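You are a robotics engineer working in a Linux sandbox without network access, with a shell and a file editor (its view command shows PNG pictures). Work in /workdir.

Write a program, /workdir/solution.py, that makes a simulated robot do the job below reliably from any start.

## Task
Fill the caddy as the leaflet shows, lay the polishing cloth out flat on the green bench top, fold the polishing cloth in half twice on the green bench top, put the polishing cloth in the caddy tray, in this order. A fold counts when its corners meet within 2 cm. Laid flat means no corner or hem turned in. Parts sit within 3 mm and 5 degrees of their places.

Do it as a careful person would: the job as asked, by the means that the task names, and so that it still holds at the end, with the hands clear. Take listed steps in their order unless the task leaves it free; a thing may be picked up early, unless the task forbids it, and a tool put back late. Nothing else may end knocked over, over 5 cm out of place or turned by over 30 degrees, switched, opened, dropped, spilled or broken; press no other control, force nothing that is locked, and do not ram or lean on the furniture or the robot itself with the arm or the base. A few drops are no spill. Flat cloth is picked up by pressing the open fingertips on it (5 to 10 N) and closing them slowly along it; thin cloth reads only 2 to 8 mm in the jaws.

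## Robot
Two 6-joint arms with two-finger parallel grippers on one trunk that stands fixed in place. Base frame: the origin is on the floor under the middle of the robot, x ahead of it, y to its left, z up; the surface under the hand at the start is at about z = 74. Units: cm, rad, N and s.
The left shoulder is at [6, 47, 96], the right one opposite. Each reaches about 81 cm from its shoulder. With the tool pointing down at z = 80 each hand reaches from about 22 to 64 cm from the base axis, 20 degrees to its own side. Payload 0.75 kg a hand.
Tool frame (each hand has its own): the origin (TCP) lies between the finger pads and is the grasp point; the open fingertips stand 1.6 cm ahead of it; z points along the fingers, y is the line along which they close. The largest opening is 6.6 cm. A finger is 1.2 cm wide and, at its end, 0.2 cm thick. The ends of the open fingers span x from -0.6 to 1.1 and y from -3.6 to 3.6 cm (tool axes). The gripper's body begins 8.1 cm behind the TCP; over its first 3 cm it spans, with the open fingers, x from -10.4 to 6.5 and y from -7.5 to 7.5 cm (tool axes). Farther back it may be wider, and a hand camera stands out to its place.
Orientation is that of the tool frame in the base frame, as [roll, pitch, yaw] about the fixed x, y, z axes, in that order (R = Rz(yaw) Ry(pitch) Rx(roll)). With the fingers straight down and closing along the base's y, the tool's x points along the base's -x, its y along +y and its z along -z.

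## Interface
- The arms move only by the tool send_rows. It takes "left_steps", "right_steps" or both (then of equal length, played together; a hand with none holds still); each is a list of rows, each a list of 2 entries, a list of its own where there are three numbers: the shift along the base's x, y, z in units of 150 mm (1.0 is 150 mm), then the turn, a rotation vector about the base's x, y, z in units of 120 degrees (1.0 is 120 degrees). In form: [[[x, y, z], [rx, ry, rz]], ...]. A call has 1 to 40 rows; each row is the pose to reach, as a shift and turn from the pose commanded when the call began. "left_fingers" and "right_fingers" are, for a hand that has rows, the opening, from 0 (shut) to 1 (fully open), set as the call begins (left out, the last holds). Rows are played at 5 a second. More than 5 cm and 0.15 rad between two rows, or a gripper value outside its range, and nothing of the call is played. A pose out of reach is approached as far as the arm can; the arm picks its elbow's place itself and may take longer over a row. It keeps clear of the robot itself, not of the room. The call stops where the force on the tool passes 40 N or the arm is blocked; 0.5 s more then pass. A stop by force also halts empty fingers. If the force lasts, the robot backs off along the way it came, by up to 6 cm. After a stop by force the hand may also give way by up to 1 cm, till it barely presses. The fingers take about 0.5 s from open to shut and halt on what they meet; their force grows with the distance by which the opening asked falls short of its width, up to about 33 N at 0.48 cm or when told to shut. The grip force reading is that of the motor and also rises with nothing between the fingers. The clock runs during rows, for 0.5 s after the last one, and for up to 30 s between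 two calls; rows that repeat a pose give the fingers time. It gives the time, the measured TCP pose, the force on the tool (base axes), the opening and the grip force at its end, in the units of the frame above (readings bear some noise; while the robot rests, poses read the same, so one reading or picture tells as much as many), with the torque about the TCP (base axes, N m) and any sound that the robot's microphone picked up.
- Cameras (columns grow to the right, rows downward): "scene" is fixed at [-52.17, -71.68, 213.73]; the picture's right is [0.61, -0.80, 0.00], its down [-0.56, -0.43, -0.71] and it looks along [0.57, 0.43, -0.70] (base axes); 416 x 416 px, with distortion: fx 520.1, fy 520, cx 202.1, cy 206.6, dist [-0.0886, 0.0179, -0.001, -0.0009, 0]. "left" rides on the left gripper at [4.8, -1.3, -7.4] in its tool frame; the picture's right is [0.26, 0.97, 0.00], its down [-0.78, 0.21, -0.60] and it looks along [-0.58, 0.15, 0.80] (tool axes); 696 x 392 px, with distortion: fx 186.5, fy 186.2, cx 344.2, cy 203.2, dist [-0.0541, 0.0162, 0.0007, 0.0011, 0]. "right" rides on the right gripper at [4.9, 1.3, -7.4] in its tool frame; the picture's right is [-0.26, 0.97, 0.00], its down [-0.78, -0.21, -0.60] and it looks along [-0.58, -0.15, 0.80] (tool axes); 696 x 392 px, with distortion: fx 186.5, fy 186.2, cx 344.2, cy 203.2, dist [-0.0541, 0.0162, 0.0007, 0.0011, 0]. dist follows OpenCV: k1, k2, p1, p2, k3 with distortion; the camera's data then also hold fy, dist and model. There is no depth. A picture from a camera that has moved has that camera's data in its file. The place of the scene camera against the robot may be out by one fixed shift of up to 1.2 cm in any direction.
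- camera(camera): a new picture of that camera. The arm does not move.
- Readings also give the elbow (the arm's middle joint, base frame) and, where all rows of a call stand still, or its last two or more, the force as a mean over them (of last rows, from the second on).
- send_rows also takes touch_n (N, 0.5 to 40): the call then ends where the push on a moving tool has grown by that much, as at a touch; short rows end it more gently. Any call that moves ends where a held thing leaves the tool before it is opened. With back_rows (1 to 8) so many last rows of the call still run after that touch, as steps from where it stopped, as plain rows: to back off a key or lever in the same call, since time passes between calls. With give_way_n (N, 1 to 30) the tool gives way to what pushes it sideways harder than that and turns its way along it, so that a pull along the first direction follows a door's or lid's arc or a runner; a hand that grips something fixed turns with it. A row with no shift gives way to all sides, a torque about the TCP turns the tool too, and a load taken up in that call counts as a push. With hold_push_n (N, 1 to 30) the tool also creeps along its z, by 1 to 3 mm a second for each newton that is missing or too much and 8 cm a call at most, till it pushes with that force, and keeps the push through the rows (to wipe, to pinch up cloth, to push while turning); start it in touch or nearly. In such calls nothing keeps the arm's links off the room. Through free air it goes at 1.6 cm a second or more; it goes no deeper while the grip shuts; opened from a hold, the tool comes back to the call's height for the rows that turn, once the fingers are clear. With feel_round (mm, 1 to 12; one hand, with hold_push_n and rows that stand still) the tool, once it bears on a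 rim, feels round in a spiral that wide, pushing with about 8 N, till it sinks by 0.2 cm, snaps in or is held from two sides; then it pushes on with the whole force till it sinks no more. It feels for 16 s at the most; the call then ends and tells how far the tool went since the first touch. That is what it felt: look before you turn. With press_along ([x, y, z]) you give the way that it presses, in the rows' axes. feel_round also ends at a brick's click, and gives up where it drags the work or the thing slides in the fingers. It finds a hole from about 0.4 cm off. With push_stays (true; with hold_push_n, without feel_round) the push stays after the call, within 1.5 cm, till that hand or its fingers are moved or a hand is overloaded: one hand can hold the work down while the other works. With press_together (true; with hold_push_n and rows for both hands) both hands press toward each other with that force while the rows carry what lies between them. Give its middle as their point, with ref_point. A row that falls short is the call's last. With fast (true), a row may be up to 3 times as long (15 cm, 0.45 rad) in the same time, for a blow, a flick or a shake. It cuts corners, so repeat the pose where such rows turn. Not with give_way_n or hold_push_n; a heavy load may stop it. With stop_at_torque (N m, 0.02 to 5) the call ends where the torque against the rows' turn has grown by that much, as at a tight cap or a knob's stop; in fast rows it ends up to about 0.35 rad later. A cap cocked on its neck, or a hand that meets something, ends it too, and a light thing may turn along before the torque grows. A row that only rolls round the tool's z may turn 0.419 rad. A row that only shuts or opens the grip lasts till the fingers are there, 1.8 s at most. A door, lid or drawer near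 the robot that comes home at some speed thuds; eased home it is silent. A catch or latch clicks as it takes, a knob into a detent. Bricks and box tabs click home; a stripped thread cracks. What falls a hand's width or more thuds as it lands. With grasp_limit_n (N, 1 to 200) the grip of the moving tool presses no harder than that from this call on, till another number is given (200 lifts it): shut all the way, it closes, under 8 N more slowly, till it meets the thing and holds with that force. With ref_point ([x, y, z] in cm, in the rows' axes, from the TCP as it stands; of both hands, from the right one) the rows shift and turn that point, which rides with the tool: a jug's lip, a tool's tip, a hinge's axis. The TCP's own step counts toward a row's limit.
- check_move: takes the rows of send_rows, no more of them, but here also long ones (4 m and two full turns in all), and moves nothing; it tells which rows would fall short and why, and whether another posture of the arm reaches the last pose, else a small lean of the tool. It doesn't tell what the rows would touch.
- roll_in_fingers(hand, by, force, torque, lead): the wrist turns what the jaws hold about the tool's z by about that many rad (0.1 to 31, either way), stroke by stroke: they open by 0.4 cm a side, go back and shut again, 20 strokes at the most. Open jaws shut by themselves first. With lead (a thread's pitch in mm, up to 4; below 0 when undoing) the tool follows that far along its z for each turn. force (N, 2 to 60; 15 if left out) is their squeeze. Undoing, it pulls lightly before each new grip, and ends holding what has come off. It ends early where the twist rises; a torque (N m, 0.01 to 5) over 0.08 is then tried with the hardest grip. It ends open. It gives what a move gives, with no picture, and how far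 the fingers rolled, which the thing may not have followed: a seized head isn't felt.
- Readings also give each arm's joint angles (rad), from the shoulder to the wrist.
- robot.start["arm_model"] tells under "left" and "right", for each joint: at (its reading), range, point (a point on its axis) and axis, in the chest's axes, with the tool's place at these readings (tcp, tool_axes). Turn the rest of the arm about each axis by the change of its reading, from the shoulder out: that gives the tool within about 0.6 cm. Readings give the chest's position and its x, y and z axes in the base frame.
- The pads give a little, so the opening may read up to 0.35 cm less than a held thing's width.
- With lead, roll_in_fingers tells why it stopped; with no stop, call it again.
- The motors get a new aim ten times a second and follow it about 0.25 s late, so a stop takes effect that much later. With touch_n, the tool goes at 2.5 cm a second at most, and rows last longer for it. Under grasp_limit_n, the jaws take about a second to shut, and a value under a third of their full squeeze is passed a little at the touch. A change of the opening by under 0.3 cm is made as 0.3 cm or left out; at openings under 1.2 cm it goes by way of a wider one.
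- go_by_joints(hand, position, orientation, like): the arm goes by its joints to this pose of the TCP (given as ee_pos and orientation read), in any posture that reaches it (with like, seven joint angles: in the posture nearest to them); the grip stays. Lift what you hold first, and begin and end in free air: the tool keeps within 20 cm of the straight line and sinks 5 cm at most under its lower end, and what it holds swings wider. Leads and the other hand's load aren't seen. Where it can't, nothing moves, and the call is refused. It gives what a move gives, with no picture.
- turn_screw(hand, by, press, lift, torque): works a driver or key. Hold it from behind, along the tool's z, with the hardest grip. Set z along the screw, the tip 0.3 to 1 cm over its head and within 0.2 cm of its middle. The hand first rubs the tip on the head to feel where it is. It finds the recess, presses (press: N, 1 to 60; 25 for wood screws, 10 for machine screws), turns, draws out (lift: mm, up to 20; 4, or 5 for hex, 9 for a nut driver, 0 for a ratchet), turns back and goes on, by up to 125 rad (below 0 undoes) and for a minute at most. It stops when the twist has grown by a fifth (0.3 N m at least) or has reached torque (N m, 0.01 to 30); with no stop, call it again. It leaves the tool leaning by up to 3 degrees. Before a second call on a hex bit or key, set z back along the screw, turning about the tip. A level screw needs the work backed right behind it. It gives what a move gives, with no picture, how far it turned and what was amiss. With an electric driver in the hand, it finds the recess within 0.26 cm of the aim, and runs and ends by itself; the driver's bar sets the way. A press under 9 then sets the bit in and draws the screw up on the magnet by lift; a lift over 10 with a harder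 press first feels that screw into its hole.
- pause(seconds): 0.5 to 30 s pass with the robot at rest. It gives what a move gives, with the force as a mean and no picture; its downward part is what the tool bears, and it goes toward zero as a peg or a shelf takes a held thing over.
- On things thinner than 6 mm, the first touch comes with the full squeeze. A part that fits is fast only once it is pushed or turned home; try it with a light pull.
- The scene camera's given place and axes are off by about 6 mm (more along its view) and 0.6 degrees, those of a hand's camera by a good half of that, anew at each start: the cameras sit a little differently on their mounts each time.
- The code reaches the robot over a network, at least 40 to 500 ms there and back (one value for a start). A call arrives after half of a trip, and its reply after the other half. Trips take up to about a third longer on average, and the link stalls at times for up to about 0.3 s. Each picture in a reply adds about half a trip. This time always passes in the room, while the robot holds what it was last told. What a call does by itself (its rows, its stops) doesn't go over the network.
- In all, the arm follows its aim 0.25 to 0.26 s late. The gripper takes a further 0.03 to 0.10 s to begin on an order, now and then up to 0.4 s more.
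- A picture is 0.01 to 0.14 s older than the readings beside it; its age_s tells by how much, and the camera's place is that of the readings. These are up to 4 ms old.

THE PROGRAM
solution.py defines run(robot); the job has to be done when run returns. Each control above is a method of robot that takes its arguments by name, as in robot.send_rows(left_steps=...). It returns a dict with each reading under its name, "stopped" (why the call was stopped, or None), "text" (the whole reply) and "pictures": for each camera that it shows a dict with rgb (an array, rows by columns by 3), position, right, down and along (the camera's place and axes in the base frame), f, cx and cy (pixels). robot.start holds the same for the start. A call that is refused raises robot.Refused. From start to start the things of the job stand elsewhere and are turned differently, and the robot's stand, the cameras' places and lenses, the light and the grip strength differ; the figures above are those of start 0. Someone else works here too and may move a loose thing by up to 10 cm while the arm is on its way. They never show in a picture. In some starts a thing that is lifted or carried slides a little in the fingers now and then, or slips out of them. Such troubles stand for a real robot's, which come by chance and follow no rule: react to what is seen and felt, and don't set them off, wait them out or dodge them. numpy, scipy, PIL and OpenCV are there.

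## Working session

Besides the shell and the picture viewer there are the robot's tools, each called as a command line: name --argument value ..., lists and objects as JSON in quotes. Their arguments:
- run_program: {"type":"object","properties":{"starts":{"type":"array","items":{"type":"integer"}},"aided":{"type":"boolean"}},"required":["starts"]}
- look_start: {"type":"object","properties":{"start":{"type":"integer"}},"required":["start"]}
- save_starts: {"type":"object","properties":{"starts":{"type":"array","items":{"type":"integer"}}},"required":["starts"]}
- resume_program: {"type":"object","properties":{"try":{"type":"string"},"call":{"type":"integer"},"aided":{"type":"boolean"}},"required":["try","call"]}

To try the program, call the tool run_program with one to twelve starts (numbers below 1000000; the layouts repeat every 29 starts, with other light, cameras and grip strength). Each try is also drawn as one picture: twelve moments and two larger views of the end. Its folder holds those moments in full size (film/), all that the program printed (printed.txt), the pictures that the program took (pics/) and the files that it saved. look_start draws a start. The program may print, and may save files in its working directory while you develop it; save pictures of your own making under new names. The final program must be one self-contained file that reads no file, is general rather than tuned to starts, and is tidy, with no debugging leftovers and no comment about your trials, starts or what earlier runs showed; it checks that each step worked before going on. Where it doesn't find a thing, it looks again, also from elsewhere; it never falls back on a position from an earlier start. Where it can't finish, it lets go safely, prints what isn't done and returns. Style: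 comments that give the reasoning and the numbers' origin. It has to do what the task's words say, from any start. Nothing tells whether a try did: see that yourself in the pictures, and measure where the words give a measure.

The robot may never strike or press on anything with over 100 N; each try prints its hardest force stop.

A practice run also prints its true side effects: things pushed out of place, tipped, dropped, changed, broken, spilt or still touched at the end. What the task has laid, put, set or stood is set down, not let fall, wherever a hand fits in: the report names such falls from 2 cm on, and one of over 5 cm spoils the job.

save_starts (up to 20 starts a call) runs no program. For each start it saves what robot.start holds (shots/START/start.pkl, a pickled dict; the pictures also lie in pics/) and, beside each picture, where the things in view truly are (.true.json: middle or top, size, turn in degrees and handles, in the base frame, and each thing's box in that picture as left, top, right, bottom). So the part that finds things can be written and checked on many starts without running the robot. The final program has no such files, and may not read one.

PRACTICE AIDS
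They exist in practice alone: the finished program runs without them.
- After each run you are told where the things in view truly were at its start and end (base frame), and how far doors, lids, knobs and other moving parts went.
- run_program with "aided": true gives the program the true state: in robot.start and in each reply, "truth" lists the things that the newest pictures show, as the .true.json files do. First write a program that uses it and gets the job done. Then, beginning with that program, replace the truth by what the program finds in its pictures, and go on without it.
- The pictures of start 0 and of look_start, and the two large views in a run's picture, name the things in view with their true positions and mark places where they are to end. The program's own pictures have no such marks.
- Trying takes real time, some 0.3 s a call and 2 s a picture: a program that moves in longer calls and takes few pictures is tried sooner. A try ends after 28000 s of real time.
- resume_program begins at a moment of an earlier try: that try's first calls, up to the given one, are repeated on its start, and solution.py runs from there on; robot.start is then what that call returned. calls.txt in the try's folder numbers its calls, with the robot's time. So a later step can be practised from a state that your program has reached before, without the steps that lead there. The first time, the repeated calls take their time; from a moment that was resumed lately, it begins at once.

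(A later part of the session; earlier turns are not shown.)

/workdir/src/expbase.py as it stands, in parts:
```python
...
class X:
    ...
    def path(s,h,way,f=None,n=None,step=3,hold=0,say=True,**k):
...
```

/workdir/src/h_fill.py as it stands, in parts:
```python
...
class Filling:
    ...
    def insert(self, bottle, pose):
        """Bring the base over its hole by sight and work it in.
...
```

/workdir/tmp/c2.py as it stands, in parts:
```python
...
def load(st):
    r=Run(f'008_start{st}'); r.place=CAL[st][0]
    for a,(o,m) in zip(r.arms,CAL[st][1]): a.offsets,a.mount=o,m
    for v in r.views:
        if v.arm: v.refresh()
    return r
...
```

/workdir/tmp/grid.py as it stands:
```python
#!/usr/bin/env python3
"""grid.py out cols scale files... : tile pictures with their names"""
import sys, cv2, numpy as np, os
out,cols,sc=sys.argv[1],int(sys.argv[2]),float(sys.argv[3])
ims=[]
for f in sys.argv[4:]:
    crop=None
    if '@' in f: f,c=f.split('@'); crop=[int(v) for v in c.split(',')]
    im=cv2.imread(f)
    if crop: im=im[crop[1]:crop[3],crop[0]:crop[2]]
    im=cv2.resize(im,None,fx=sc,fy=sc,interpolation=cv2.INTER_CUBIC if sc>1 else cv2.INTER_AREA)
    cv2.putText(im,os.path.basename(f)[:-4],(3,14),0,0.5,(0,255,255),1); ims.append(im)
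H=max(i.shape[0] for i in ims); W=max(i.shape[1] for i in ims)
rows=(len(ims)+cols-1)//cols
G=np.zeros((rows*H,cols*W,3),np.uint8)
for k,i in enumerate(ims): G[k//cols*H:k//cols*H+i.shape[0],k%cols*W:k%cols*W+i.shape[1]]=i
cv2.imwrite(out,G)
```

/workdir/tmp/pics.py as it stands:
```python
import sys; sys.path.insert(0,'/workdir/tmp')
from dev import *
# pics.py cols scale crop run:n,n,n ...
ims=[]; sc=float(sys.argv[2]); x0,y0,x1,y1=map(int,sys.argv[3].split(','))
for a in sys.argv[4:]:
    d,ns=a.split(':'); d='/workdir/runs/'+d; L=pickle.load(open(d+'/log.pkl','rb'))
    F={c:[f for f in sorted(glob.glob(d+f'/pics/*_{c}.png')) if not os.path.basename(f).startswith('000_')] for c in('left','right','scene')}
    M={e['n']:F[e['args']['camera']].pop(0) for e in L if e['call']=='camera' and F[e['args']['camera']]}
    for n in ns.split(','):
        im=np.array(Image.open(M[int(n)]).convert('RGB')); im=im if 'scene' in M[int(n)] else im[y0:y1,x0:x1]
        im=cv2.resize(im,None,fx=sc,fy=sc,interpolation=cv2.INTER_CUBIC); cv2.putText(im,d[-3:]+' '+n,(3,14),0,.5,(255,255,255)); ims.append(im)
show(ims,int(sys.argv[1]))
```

View /workdir/tmp/v.png

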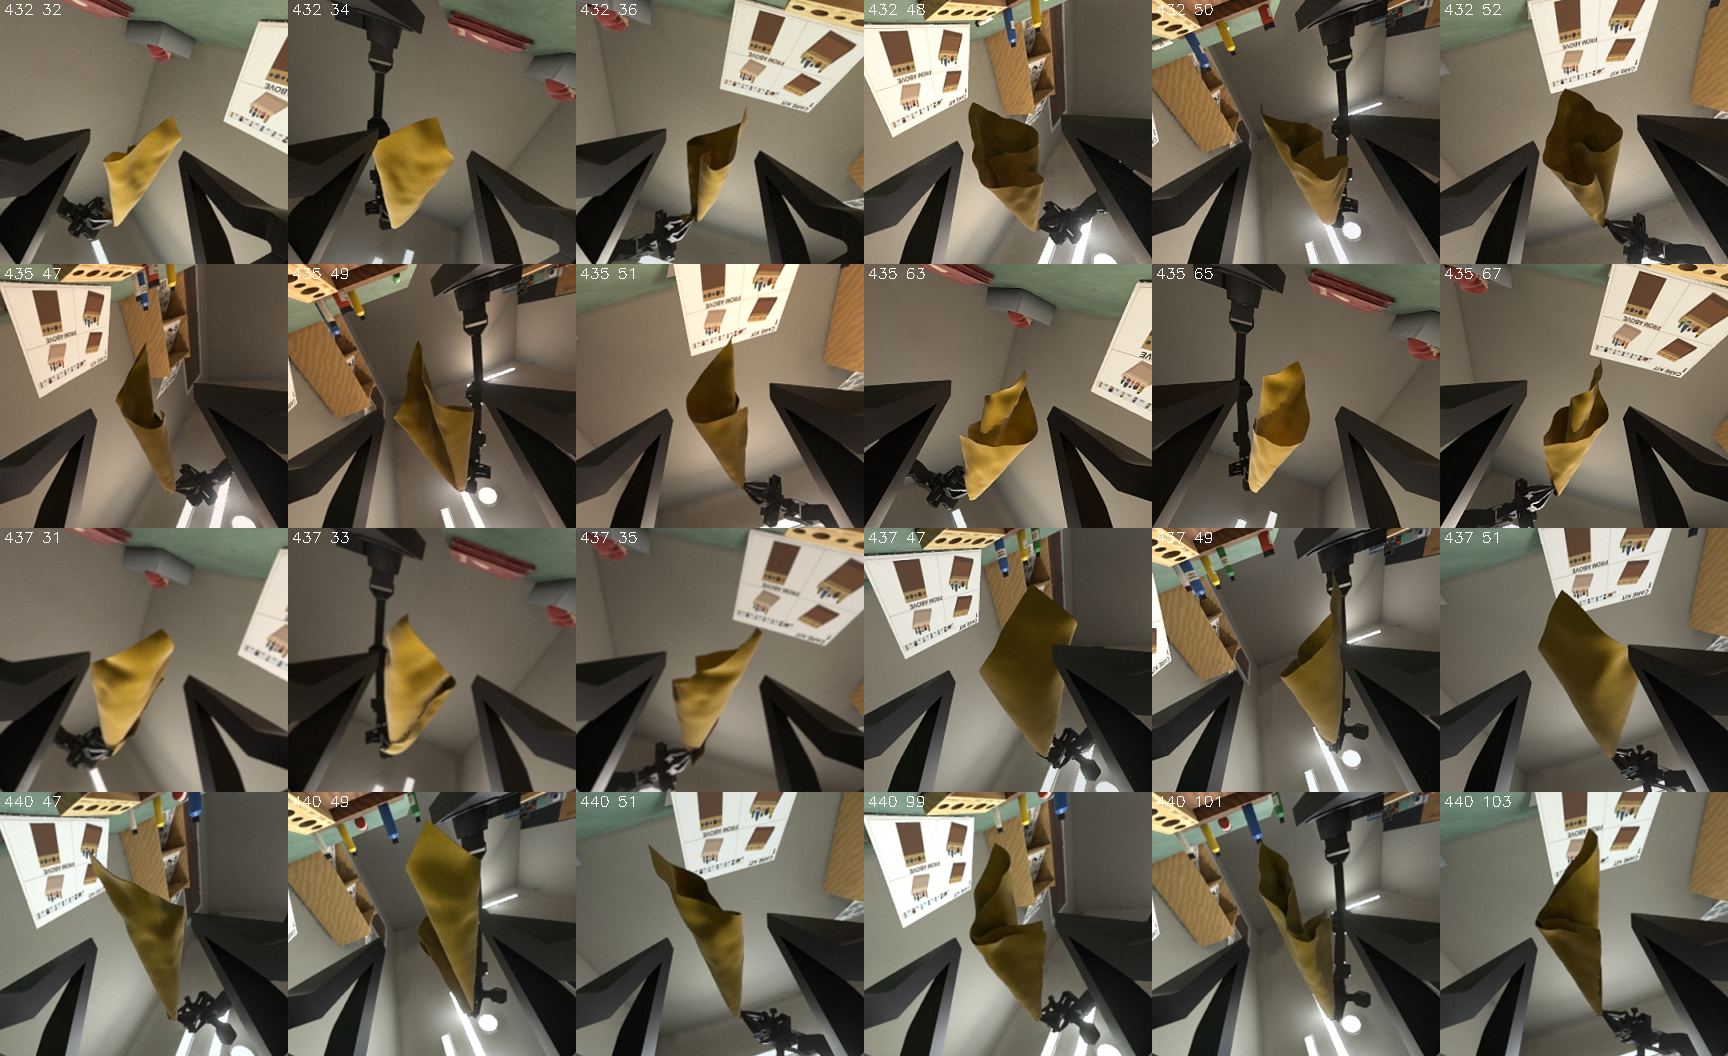

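```bash
cd /workdir && ls -la --time-style=full-iso runs/017_start43[2-7]/log.pkl runs/018_start431/log.pkl runs/018_start431/solution.py runs/017_start432/solution.py | awk '{print $7,$9}'; sed -n '/LOOK spread/,$p' runs/017_start437/log.txt | cut -c1-250; sed -n '/LOOK fold1/,$p' runs/017_start433/log.txt | cut -c1-250 | head -12; python3 - <<'E'
import pickle
L=pickle.load(open(f'runs/018_start431/log.pkl','rb')); print([(e['n'],e['args']['camera'][0]) for e in L if e['call']=='camera'])
E
ls runs/018_start431/pics | grep png | tr '\n' ' '; which gcc cc g++ clang tcc; python3 -c "import numba" 
```

```text
19:49:42.291686286 runs/017_start432/log.pkl
19:27:00.719588922 runs/017_start432/solution.py
19:44:52.612190972 runs/017_start433/log.pkl
19:52:55.643492005 runs/017_start434/log.pkl
19:49:51.147485261 runs/017_start435/log.pkl
19:43:15.762322465 runs/017_start436/log.pkl
19:49:08.872835318 runs/017_start437/log.pkl
20:30:38.050584991 runs/018_start431/log.pkl
19:54:41.729866998 runs/018_start431/solution.py
LOOK spread 105 241.8 3 0.98 [30.71, 30.15, 31.84, 31.71] 1.35 T[[53.0,2.5,0.1],[25.4,2.4,0.1],[27.4,-28.8,0.1],[57.3,-27.4,1.0]] open 0.98 top 75.8
  sighted right 107 [-0.2, -0.2] [0.0, 0.0] 0.0 [0.9200000166893005, 0.9399999976158142] [42.18, -27.0, 74.2] 0.0
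  sighted left 109 [0.2, 0.2] [0.4, 0.0] -0.2 [0.8899999856948853, 0.8999999761581421] [39.9, 1.05, 74.2] 0.0
  before T[[53.0,2.5,0.1],[25.4,2.4,0.1],[27.4,-28.8,0.1],[57.3,-27.4,1.0]] open 0.98 top 75.8
  pressed [[[0.13, -0.29, -0.18], 9.2], [[-0.13, 0.02, -0.0], 12.0]]
  shut [[[0.34, -0.48, -0.15], 0.77, 4.2], [[-0.13, 0.04, 0.01], 0.22, 32.4]]
  up [0.22, 0.22] 273.7
  after T[[53.7,3.9,0.1],[26.3,2.1,0.1],[28.9,-29.2,0.1],[55.4,-27.0,1.0]] open 0.89 top 77.2
  hang [0.0, 0.0] 28.33 T[[28.1,3.7,3.7],[28.0,3.2,3.7],[59.4,4.6,3.7],[58.9,6.5,3.8]] open 0.09 top 93.3
  laid T[[28.3,2.1,0.1],[28.1,1.6,0.1],[59.5,1.5,0.1],[59.1,1.1,1.2]] open 0.49 top 77.3
LOOK fold1 132 305.3 3 0.49 [31.76, 14.96, 31.78, 15.19] 0.66 T[[28.4,2.2,0.1],[28.2,1.7,0.1],[59.6,1.3,0.1],[59.2,0.9,1.2]] open 0.52 top 75.4
  sighted right 134 [-0.4, -0.6] [0.4, 0.0] -0.6 [0.8999999761581421, 0.9100000262260437] [43.68, -11.71, 74.2] 17.19
  sighted left 137 [0.0, 0.0] [0.2, 0.4] -0.57 [0.8899999856948853, 0.9700000286102295] [43.79, -0.04, 74.2] 17.19
  before T[[28.4,2.2,0.1],[28.2,1.7,0.1],[59.6,1.3,0.1],[59.2,0.9,1.2]] open 0.52 top 75.4
  pressed [[[0.18, -0.25, -0.17], 8.7], [[0.59, 0.58, -0.02], 9.2]]
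  shut [[[0.45, -0.49, -0.18], 0.19, 32.9], [[0.71, 0.9, -0.02], 0.26, 27.1]]
  up [0.19, 0.26] 334.4
  after T[[30.2,1.9,0.1],[28.7,0.8,0.1],[58.4,-1.8,0.1],[55.9,-1.1,1.2]] open 0.45 top 77.0
  hang T[[48.2,-0.5,1.9],[43.2,-10.8,0.1],[52.5,-8.9,0.1],[52.0,-2.2,3.6]] open 0.12 top 91.9
  laid T[[45.7,0.2,0.1],[43.2,-10.9,0.1],[51.8,-10.6,0.1],[46.4,-2.0,1.5]] open 0.27 top 78.3
LOOK fold2 155 361.6 1 0.3 [15.27, 14.63, 21.79, 22.38] 5.64 T[[45.5,0.2,0.1],[43.2,-10.9,0.1],[51.6,-10.4,0.1],[45.2,-1.5,1.5]] open 0.31 top 77.8
  hover left 158 [0.0, -1.2] 0.8700000047683716 yaw [-99.0, 20.0, 0.0] c1 [-12.6, 2.0]
  pressed [[[0.41, -0.67, 0.81], 1.7]]
  shut [[[0.34, -0.97, 0.43], 0.22, 31.9]]
  up [0.22] 383.9
  over tray T[[45.2,21.1,2.5],[39.9,5.0,0.5],[50.0,5.6,0.1],[45.7,22.5,6.4]] open 0.19 top 95.2
  placed T[[44.5,20.6,0.7],[40.1,5.0,4.3],[49.7,5.6,0.1],[42.6,27.8,0.7]] open 0.28 top 80.7
END 172 404.6 T[[44.5,20.6,0.7],[40.1,5.0,4.3],[49.7,5.6,0.1],[42.6,27.8,0.7]] open 0.28 top 80.7
LOOK fold1 116 280.4 3 0.5 [32.65, 15.28, 30.84, 15.43] 1.6 T[[25.6,-4.1,0.1],[27.0,-2.0,0.1],[58.2,-2.6,1.3],[57.0,-2.5,0.1]] open 0.52 top 76.4
  sighted right 118 [-0.6, -0.2] [0.2, 0.0] -0.1 [0.8600000143051147, 0.9399999976158142] [41.73, -16.15, 74.2] 17.19
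  sighted left 121 [-0.6, 0.2] [0.4, 0.0] -0.4 [0.8899999856948853, 0.9300000071525574] [42.18, -4.23, 74.2] 21.2
  before T[[25.6,-4.1,0.1],[27.0,-2.0,0.1],[58.2,-2.6,1.3],[57.0,-2.5,0.1]] open 0.52 top 76.4
  pressed [[[0.39, -0.54, 0.68], 3.4], [[0.17, 0.22, -0.1], 10.0]]
  shut [[[0.52, -0.73, 0.11], 0.0, 26.0], [[0.34, 0.34, -0.09], 0.68, 4.6]]
  up [0.0, 0.18] 316.3
Traceback (most recent call last):
  File "solution.py", line 2453, in run
    try: main(spy)
         ~~~~^^^^^
  File "solution.py", line 2547, in main
[(1, 'l'), (2, 'r'), (4, 'r'), (15, 'r'), (21, 'r'), (32, 'r'), (38, 'r'), (51, 'r'), (57, 'r'), (64, 'r'), (71, 'r'), (73, 'r'), (75, 'r'), (88, 's'), (95, 'r'), (97, 'r'), (104, 'r'), (110, 'r'), (116, 'r'), (123, 'r'), (125, 'r'), (128, 'l'), (142, 's'), (147, 'l')]
161_right.png 162_left.png 163_right.png 165_right.png 177_right.png 184_right.png 195_right.png 202_right.png 216_right.png 222_right.png 230_right.png 237_right.png 240_right.png 242_right.png 256_scene.png 263_right.png 266_right.png 273_right.png 279_right.png 286_right.png 293_right.png 295_right.png 299_left.png 314_scene.png 319_left.png which: no gcc in (/usr/local/sbin:/usr/local/bin:/usr/sbin:/usr/bin:/sbin:/bin)
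which: no cc in (/usr/local/sbin:/usr/local/bin:/usr/sbin:/usr/bin:/sbin:/bin)
which: no g++ in (/usr/local/sbin:/usr/local/bin:/usr/sbin:/usr/bin:/sbin:/bin)
which: no clang in (/usr/local/sbin:/usr/local/bin:/usr/sbin:/usr/bin:/sbin:/bin)
which: no tcc in (/usr/local/sbin:/usr/local/bin:/usr/sbin:/usr/bin:/sbin:/bin)
Traceback (most recent call last):
  File "<string>", line 1, in <module>
    import numba
ModuleNotFoundError: No module named 'numba'
```

```bash
cd /workdir && cd runs/018_start431/pics && python3 ../../../tmp/grid.py /workdir/tmp/v.png 4 1.3 165_right.png@180,60,520,330 177_right.png@180,60,520,330 195_right.png@180,60,520,330 216_right.png@180,60,520,330 242_right.png@180,60,520,330 279_right.png@180,60,520,330 293_right.png@180,60,520,330 319_left.png@180,60,520,330 256_scene.png@40,60,380,330 314_scene.png@40,60,380,330 273_right.png@180,60,520,330 286_right.png@180,60,520,330
```

```text
(no output)
```

View /workdir/tmp/v.png

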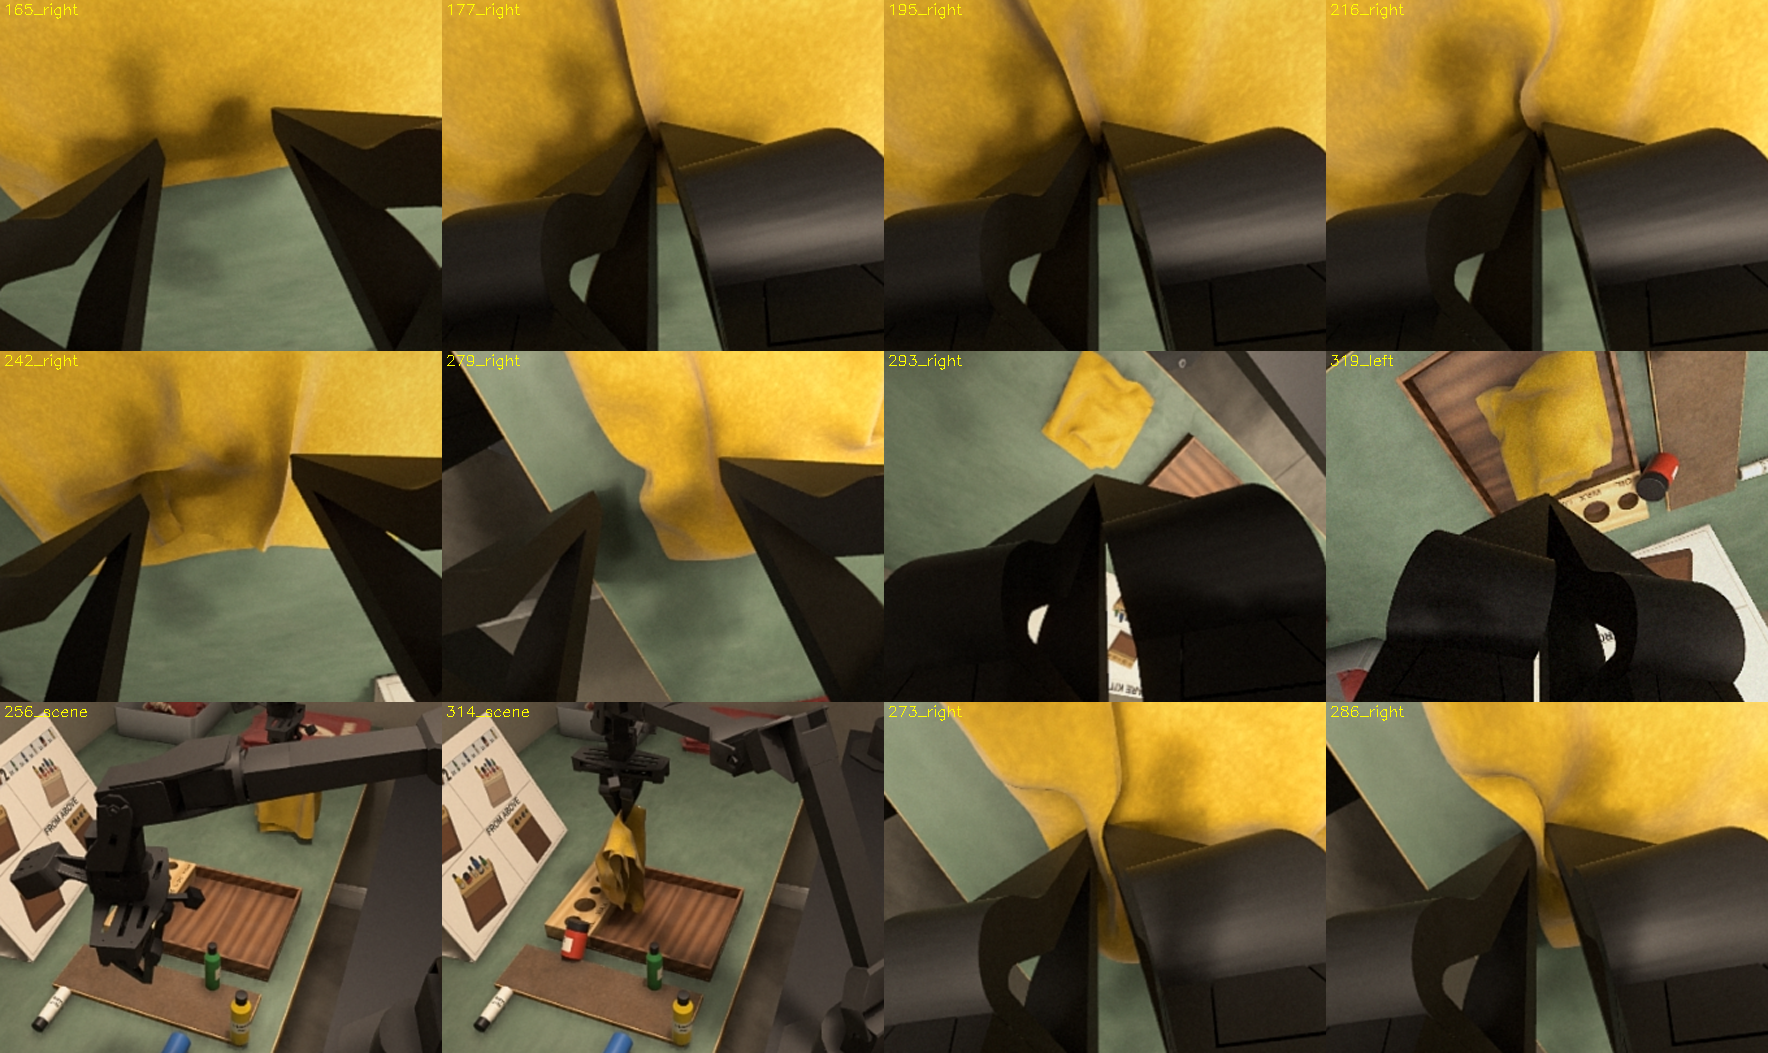

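```bash
cd /workdir && ls runs/017_start437/pics | grep scene.png; ls runs/018_start431/film; python3 tmp/grid.py /workdir/tmp/v.png 3 5 runs/018_start431/pics/256_scene.png@220,80,340,200 runs/018_start431/pics/314_scene.png@130,130,250,250 $(ls runs/017_start437/pics/*scene.png | sed -n 4p)@170,110,290,230
```

```text
000_scene.png
081_scene.png
113_scene.png
181_scene.png
202_scene.png
00_0s.png
01_28s.png
02_59s.png
03_88s.png
04_116s.png
05_146s.png
06_200s.png
07_249s.png
08_316s.png
09_391s.png
10_464s.png
11_535s.png
```

View /workdir/tmp/v.png

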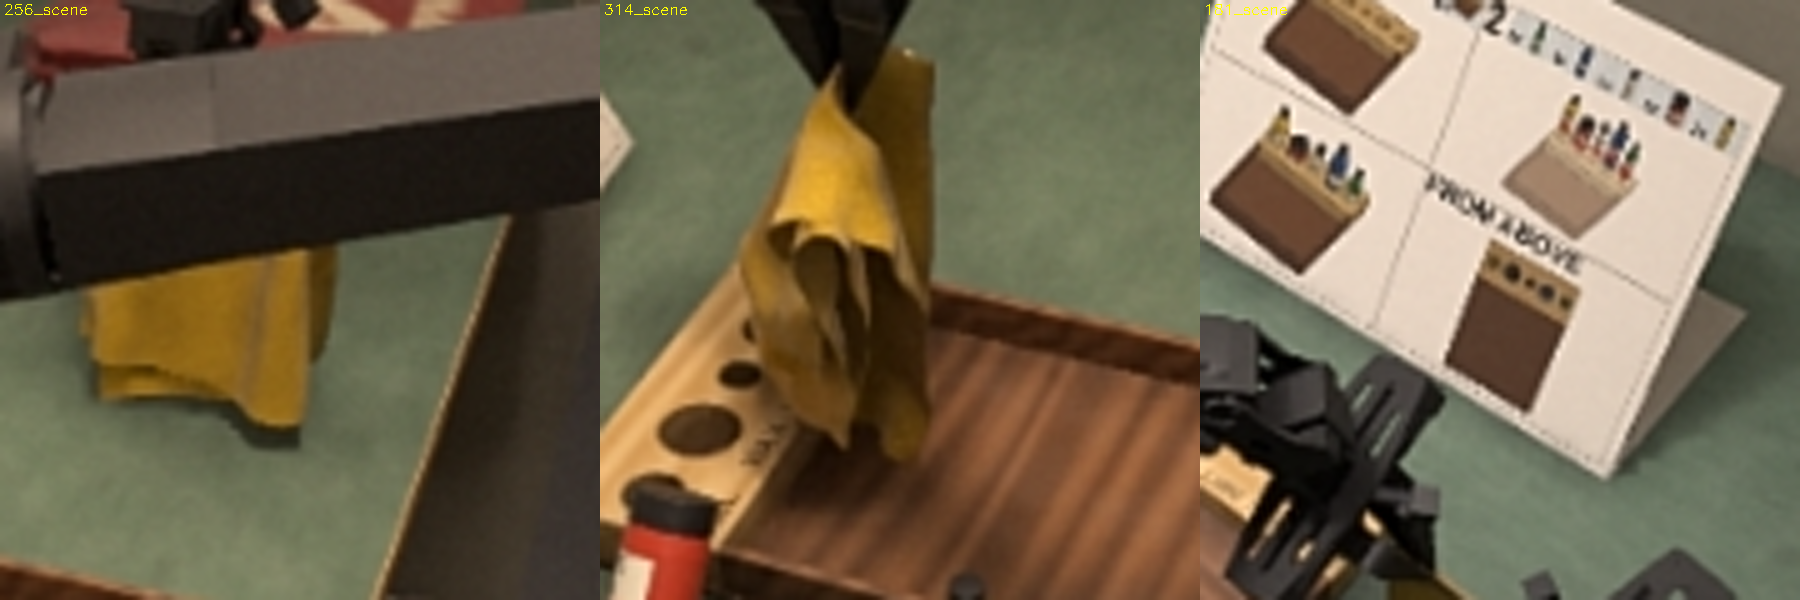

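```bash
cd /workdir && cat > tmp/near.py <<'E'
import sys; sys.path.insert(0,'/workdir/tmp')
from dev import *
# near.py cols run:n:x,y[,half] ...  rectified close-ups round a bench point
import k1
ims=[]
for a in sys.argv[2:]:
    d,n,p=a.split(':'); p=[float(x) for x in p.split(',')]; half=p[2] if len(p)>2 else 7; d='/workdir/runs/'+d
    L=pickle.load(open(d+'/log.pkl','rb')); cal=pickle.load(open(d+'/cal.pkl','rb'))
    print(d)
E
cat tmp/dev.py tmp/k1.py; grep -E "hover|hang |laid|undone|pressed|shut|up " runs/017_start437/log.txt | head -24 | cut -c1-200
```

```text
import sys,pickle,json,glob,os,time
import numpy as np, cv2
from PIL import Image
np.set_printoptions(suppress=True,precision=2,linewidth=220)
for _f in sorted(glob.glob('/workdir/src/[a-z]_*.py')): exec(compile(open(_f).read(),_f,'exec'))
D=np.radians
def say(*a): print(*a)
def loadpic(f):
    d=json.load(open(f[:-4]+'.json')); d['rgb']=np.array(Image.open(f).convert('RGB')); return d
def show(ims,cols,f='/workdir/tmp/v.png'):
    ims=[np.clip(i,0,255).astype(np.uint8) for i in ims]
    H=max(i.shape[0] for i in ims); W=max(i.shape[1] for i in ims); rows=(len(ims)+cols-1)//cols
    G=np.zeros((rows*H,cols*W,3),np.uint8)
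    for k,i in enumerate(ims):
        if i.ndim==2: i=np.dstack([i]*3)
        G[k//cols*H:k//cols*H+i.shape[0],k%cols*W:k%cols*W+i.shape[1]]=i
    Image.fromarray(G).save(f)
START0=pickle.load(open('/workdir/shots/0/start.pkl','rb'))
class Run:
    """a logged run: arms, and views with the joint angles taken from the picture's own pose"""
    def __init__(s,d,from_pic=True):
        d=d if '/' in d else '/workdir/runs/'+d
        s.log=pickle.load(open(d+'/log.pkl','rb')); s.arms=[Arm(n,START0) for n in('left','right')]
        for a in s.arms: a.eye=(np.array([4.865,-1.295*a.side,-7.39]),a.eye[1])
        s.views=[]; F={c:[f for f in sorted(glob.glob(d+f'/pics/*_{c}.png')) if not os.path.basename(f).startswith('000_')] for c in('left','right','scene')}; last=None; s.truth={}
        s.first={c:loadpic(d+f'/pics/000_{c}.png') for c in F if os.path.exists(d+f'/pics/000_{c}.png')}
        for e in s.log:
            for t in e.get('truth') or []: s.truth[t['name']]=t
            if e['call']!='camera':
                if 'left_ee_pos' in e: last=e
                continue
            c=e['args']['camera']
            if not F[c]: continue
            f=F[c].pop(0); pic=loadpic(f); a={'left':s.arms[0],'right':s.arms[1]}.get(c)
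            if a and last:
                a.read(last)
                if from_pic:
                    p,R=given_pose(pic); R=R@a.eye[1].T; a.q=a.inverse((p-R@a.eye[0],R),a.q)
            v=View(pic,a); v.name=c; v.file=f; v.n=e['n']; v.truth=dict(s.truth); s.views.append(v)
    def T(s,k): return next(t for n,t in s.truth.items() if k in n and 'goal' not in n)
import sys; sys.path.insert(0,'tmp')
from dev import *
def loadrun(d):
    r=Run(d,from_pic=False); cal=pickle.load(open(f'/workdir/runs/{d}/cal.pkl','rb'))
    for a,(o,m) in zip(r.arms,cal[0]): a.offsets,a.mount=o,m
    for c,a in zip(('left','right'),r.arms):
        pass
    S=Scene(r.arms,cal[1]); S.board,S.leaflet,S.front=cal[2:]
    for v in r.views:
        if v.arm: v.refresh()
    return r,S
if __name__=='__main__':
    r,S=loadrun('011_start95'); V=[v for v in r.views if v.name=='left'][:10]
    b=S.bottles[4]
    for v in V:
        u=v.project(np.array([[37.1,47,75.8],[37.1,50,75.8]]))
        if sample(v.free,u).min()>.5: print(v.n,u.round().tolist(),sample(v.hue,u),sample(v.sat,u),sample(v.val,u),sample(v.rgb,u)[0],sample(b.maps(v),u)[:,0])
    print(b.search(V,np.arange(20,80,.9),S.caddy[1]+np.arange(-16,45,.9)),b.at(4.75),b.axis,b.shows_in(V))
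    b.base,b.axis=np.array([37.1,44,75.4]),np.array([0,1.,0]); print(b.refine(V),b.at(4.75),b.shows_in(V),[b.shows_in([v]) for v in V])
  hover right 23 [0.2, 0.0] 0.8700000047683716 yaw [50.0, 0.0, -0.0] c0 [4.5, 3.8]
  pressed [[[0.26, 0.01, 0.0], 10.2]]
  shut [[[0.41, -0.07, -0.03], 0.19, 33.0]]
  up [0.19] 70.8
  hang 26.46 T[[30.0,-31.2,15.6],[23.7,-4.8,30.3],[26.7,-17.7,3.9],[32.8,-34.6,15.5]] open 0.17 top 104.9
  hover right 70 [0.0, 0.0] 0.9599999785423279 yaw [73.0, 0.0, -23.0] c2 [-0.4, -0.1]
  pressed [[[0.51, 0.32, 0.09], 8.1]]
  shut [[[0.43, 0.42, 0.06], 0.0, 24.6]]
  up [0.0] 186.0
  hover right 80 [0.8, -0.2] 0.8899999856948853 yaw [73.0, 0.0, -23.0] c2 [-0.6, -0.1]
  pressed [[[0.14, 0.02, 0.03], 9.9]]
  shut [[[0.26, 0.2, 0.06], 0.26, 7.7]]
  up [0.26] 202.3
  hang [-85.0, 112.0] 27.44 T[[58.2,2.4,7.2],[60.2,1.9,34.8],[66.0,-26.1,30.3],[66.4,-26.6,5.7]] open 0.18 top 109.7
  laid T[[53.0,2.5,0.1],[28.1,2.2,4.8],[31.3,-27.4,0.7],[57.3,-27.4,1.0]] open 0.92 top 78.9
  pressed [[[-0.03, 0.02, 0.04], 8.5]]
  undone [[[0.69, 0.21, 0.08], 4.38]]
  pressed [[[0.13, -0.29, -0.18], 9.2], [[-0.13, 0.02, -0.0], 12.0]]
  shut [[[0.34, -0.48, -0.15], 0.77, 4.2], [[-0.13, 0.04, 0.01], 0.22, 32.4]]
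  up [0.22, 0.22] 273.7
  hang [0.0, 0.0] 28.33 T[[28.1,3.7,3.7],[28.0,3.2,3.7],[59.4,4.6,3.7],[58.9,6.5,3.8]] open 0.09 top 93.3
  laid T[[28.3,2.1,0.1],[28.1,1.6,0.1],[59.5,1.5,0.1],[59.1,1.1,1.2]] open 0.49 top 77.3
  pressed [[[0.18, -0.25, -0.17], 8.7], [[0.59, 0.58, -0.02], 9.2]]
  shut [[[0.45, -0.49, -0.18], 0.19, 32.9], [[0.71, 0.9, -0.02], 0.26, 27.1]]
```

```bash
cd /workdir && python3 tmp/pics.py 3 0.9 0,0,696,392 017_start437:107,109,134 017_start433:95,97,118 017_start442:80,81,88 2>&1 | tail -3; python3 - <<'E'
import pickle
for s in (433,442):
    L=pickle.load(open(f'/workdir/runs/017_start{s}/log.pkl','rb')); print(s,[(e['n'],e['args']['camera'][0]) for e in L if e['call']=='camera' and e['n']>60])
E
```

```text
    im=np.array(Image.open(M[int(n)]).convert('RGB')); im=im if 'scene' in M[int(n)] else im[y0:y1,x0:x1]
                           ~^^^^^^^^
KeyError: 80
433 [(61, 's'), (68, 'r'), (70, 'r'), (77, 's'), (78, 'l'), (80, 'l'), (89, 'r'), (91, 'r'), (93, 'r'), (95, 'r'), (97, 'l'), (112, 'r'), (114, 'r'), (116, 'r'), (118, 'r'), (121, 'l')]
442 [(67, 'r'), (69, 'r'), (76, 's'), (77, 'l'), (79, 'l'), (88, 'r'), (90, 'r')]
```

```bash
cd /workdir && python3 tmp/pics.py 3 0.9 0,0,696,392 017_start437:107,109,134,89,91 017_start433:95,78,80 017_start442:79
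```

```text
(no output)
```

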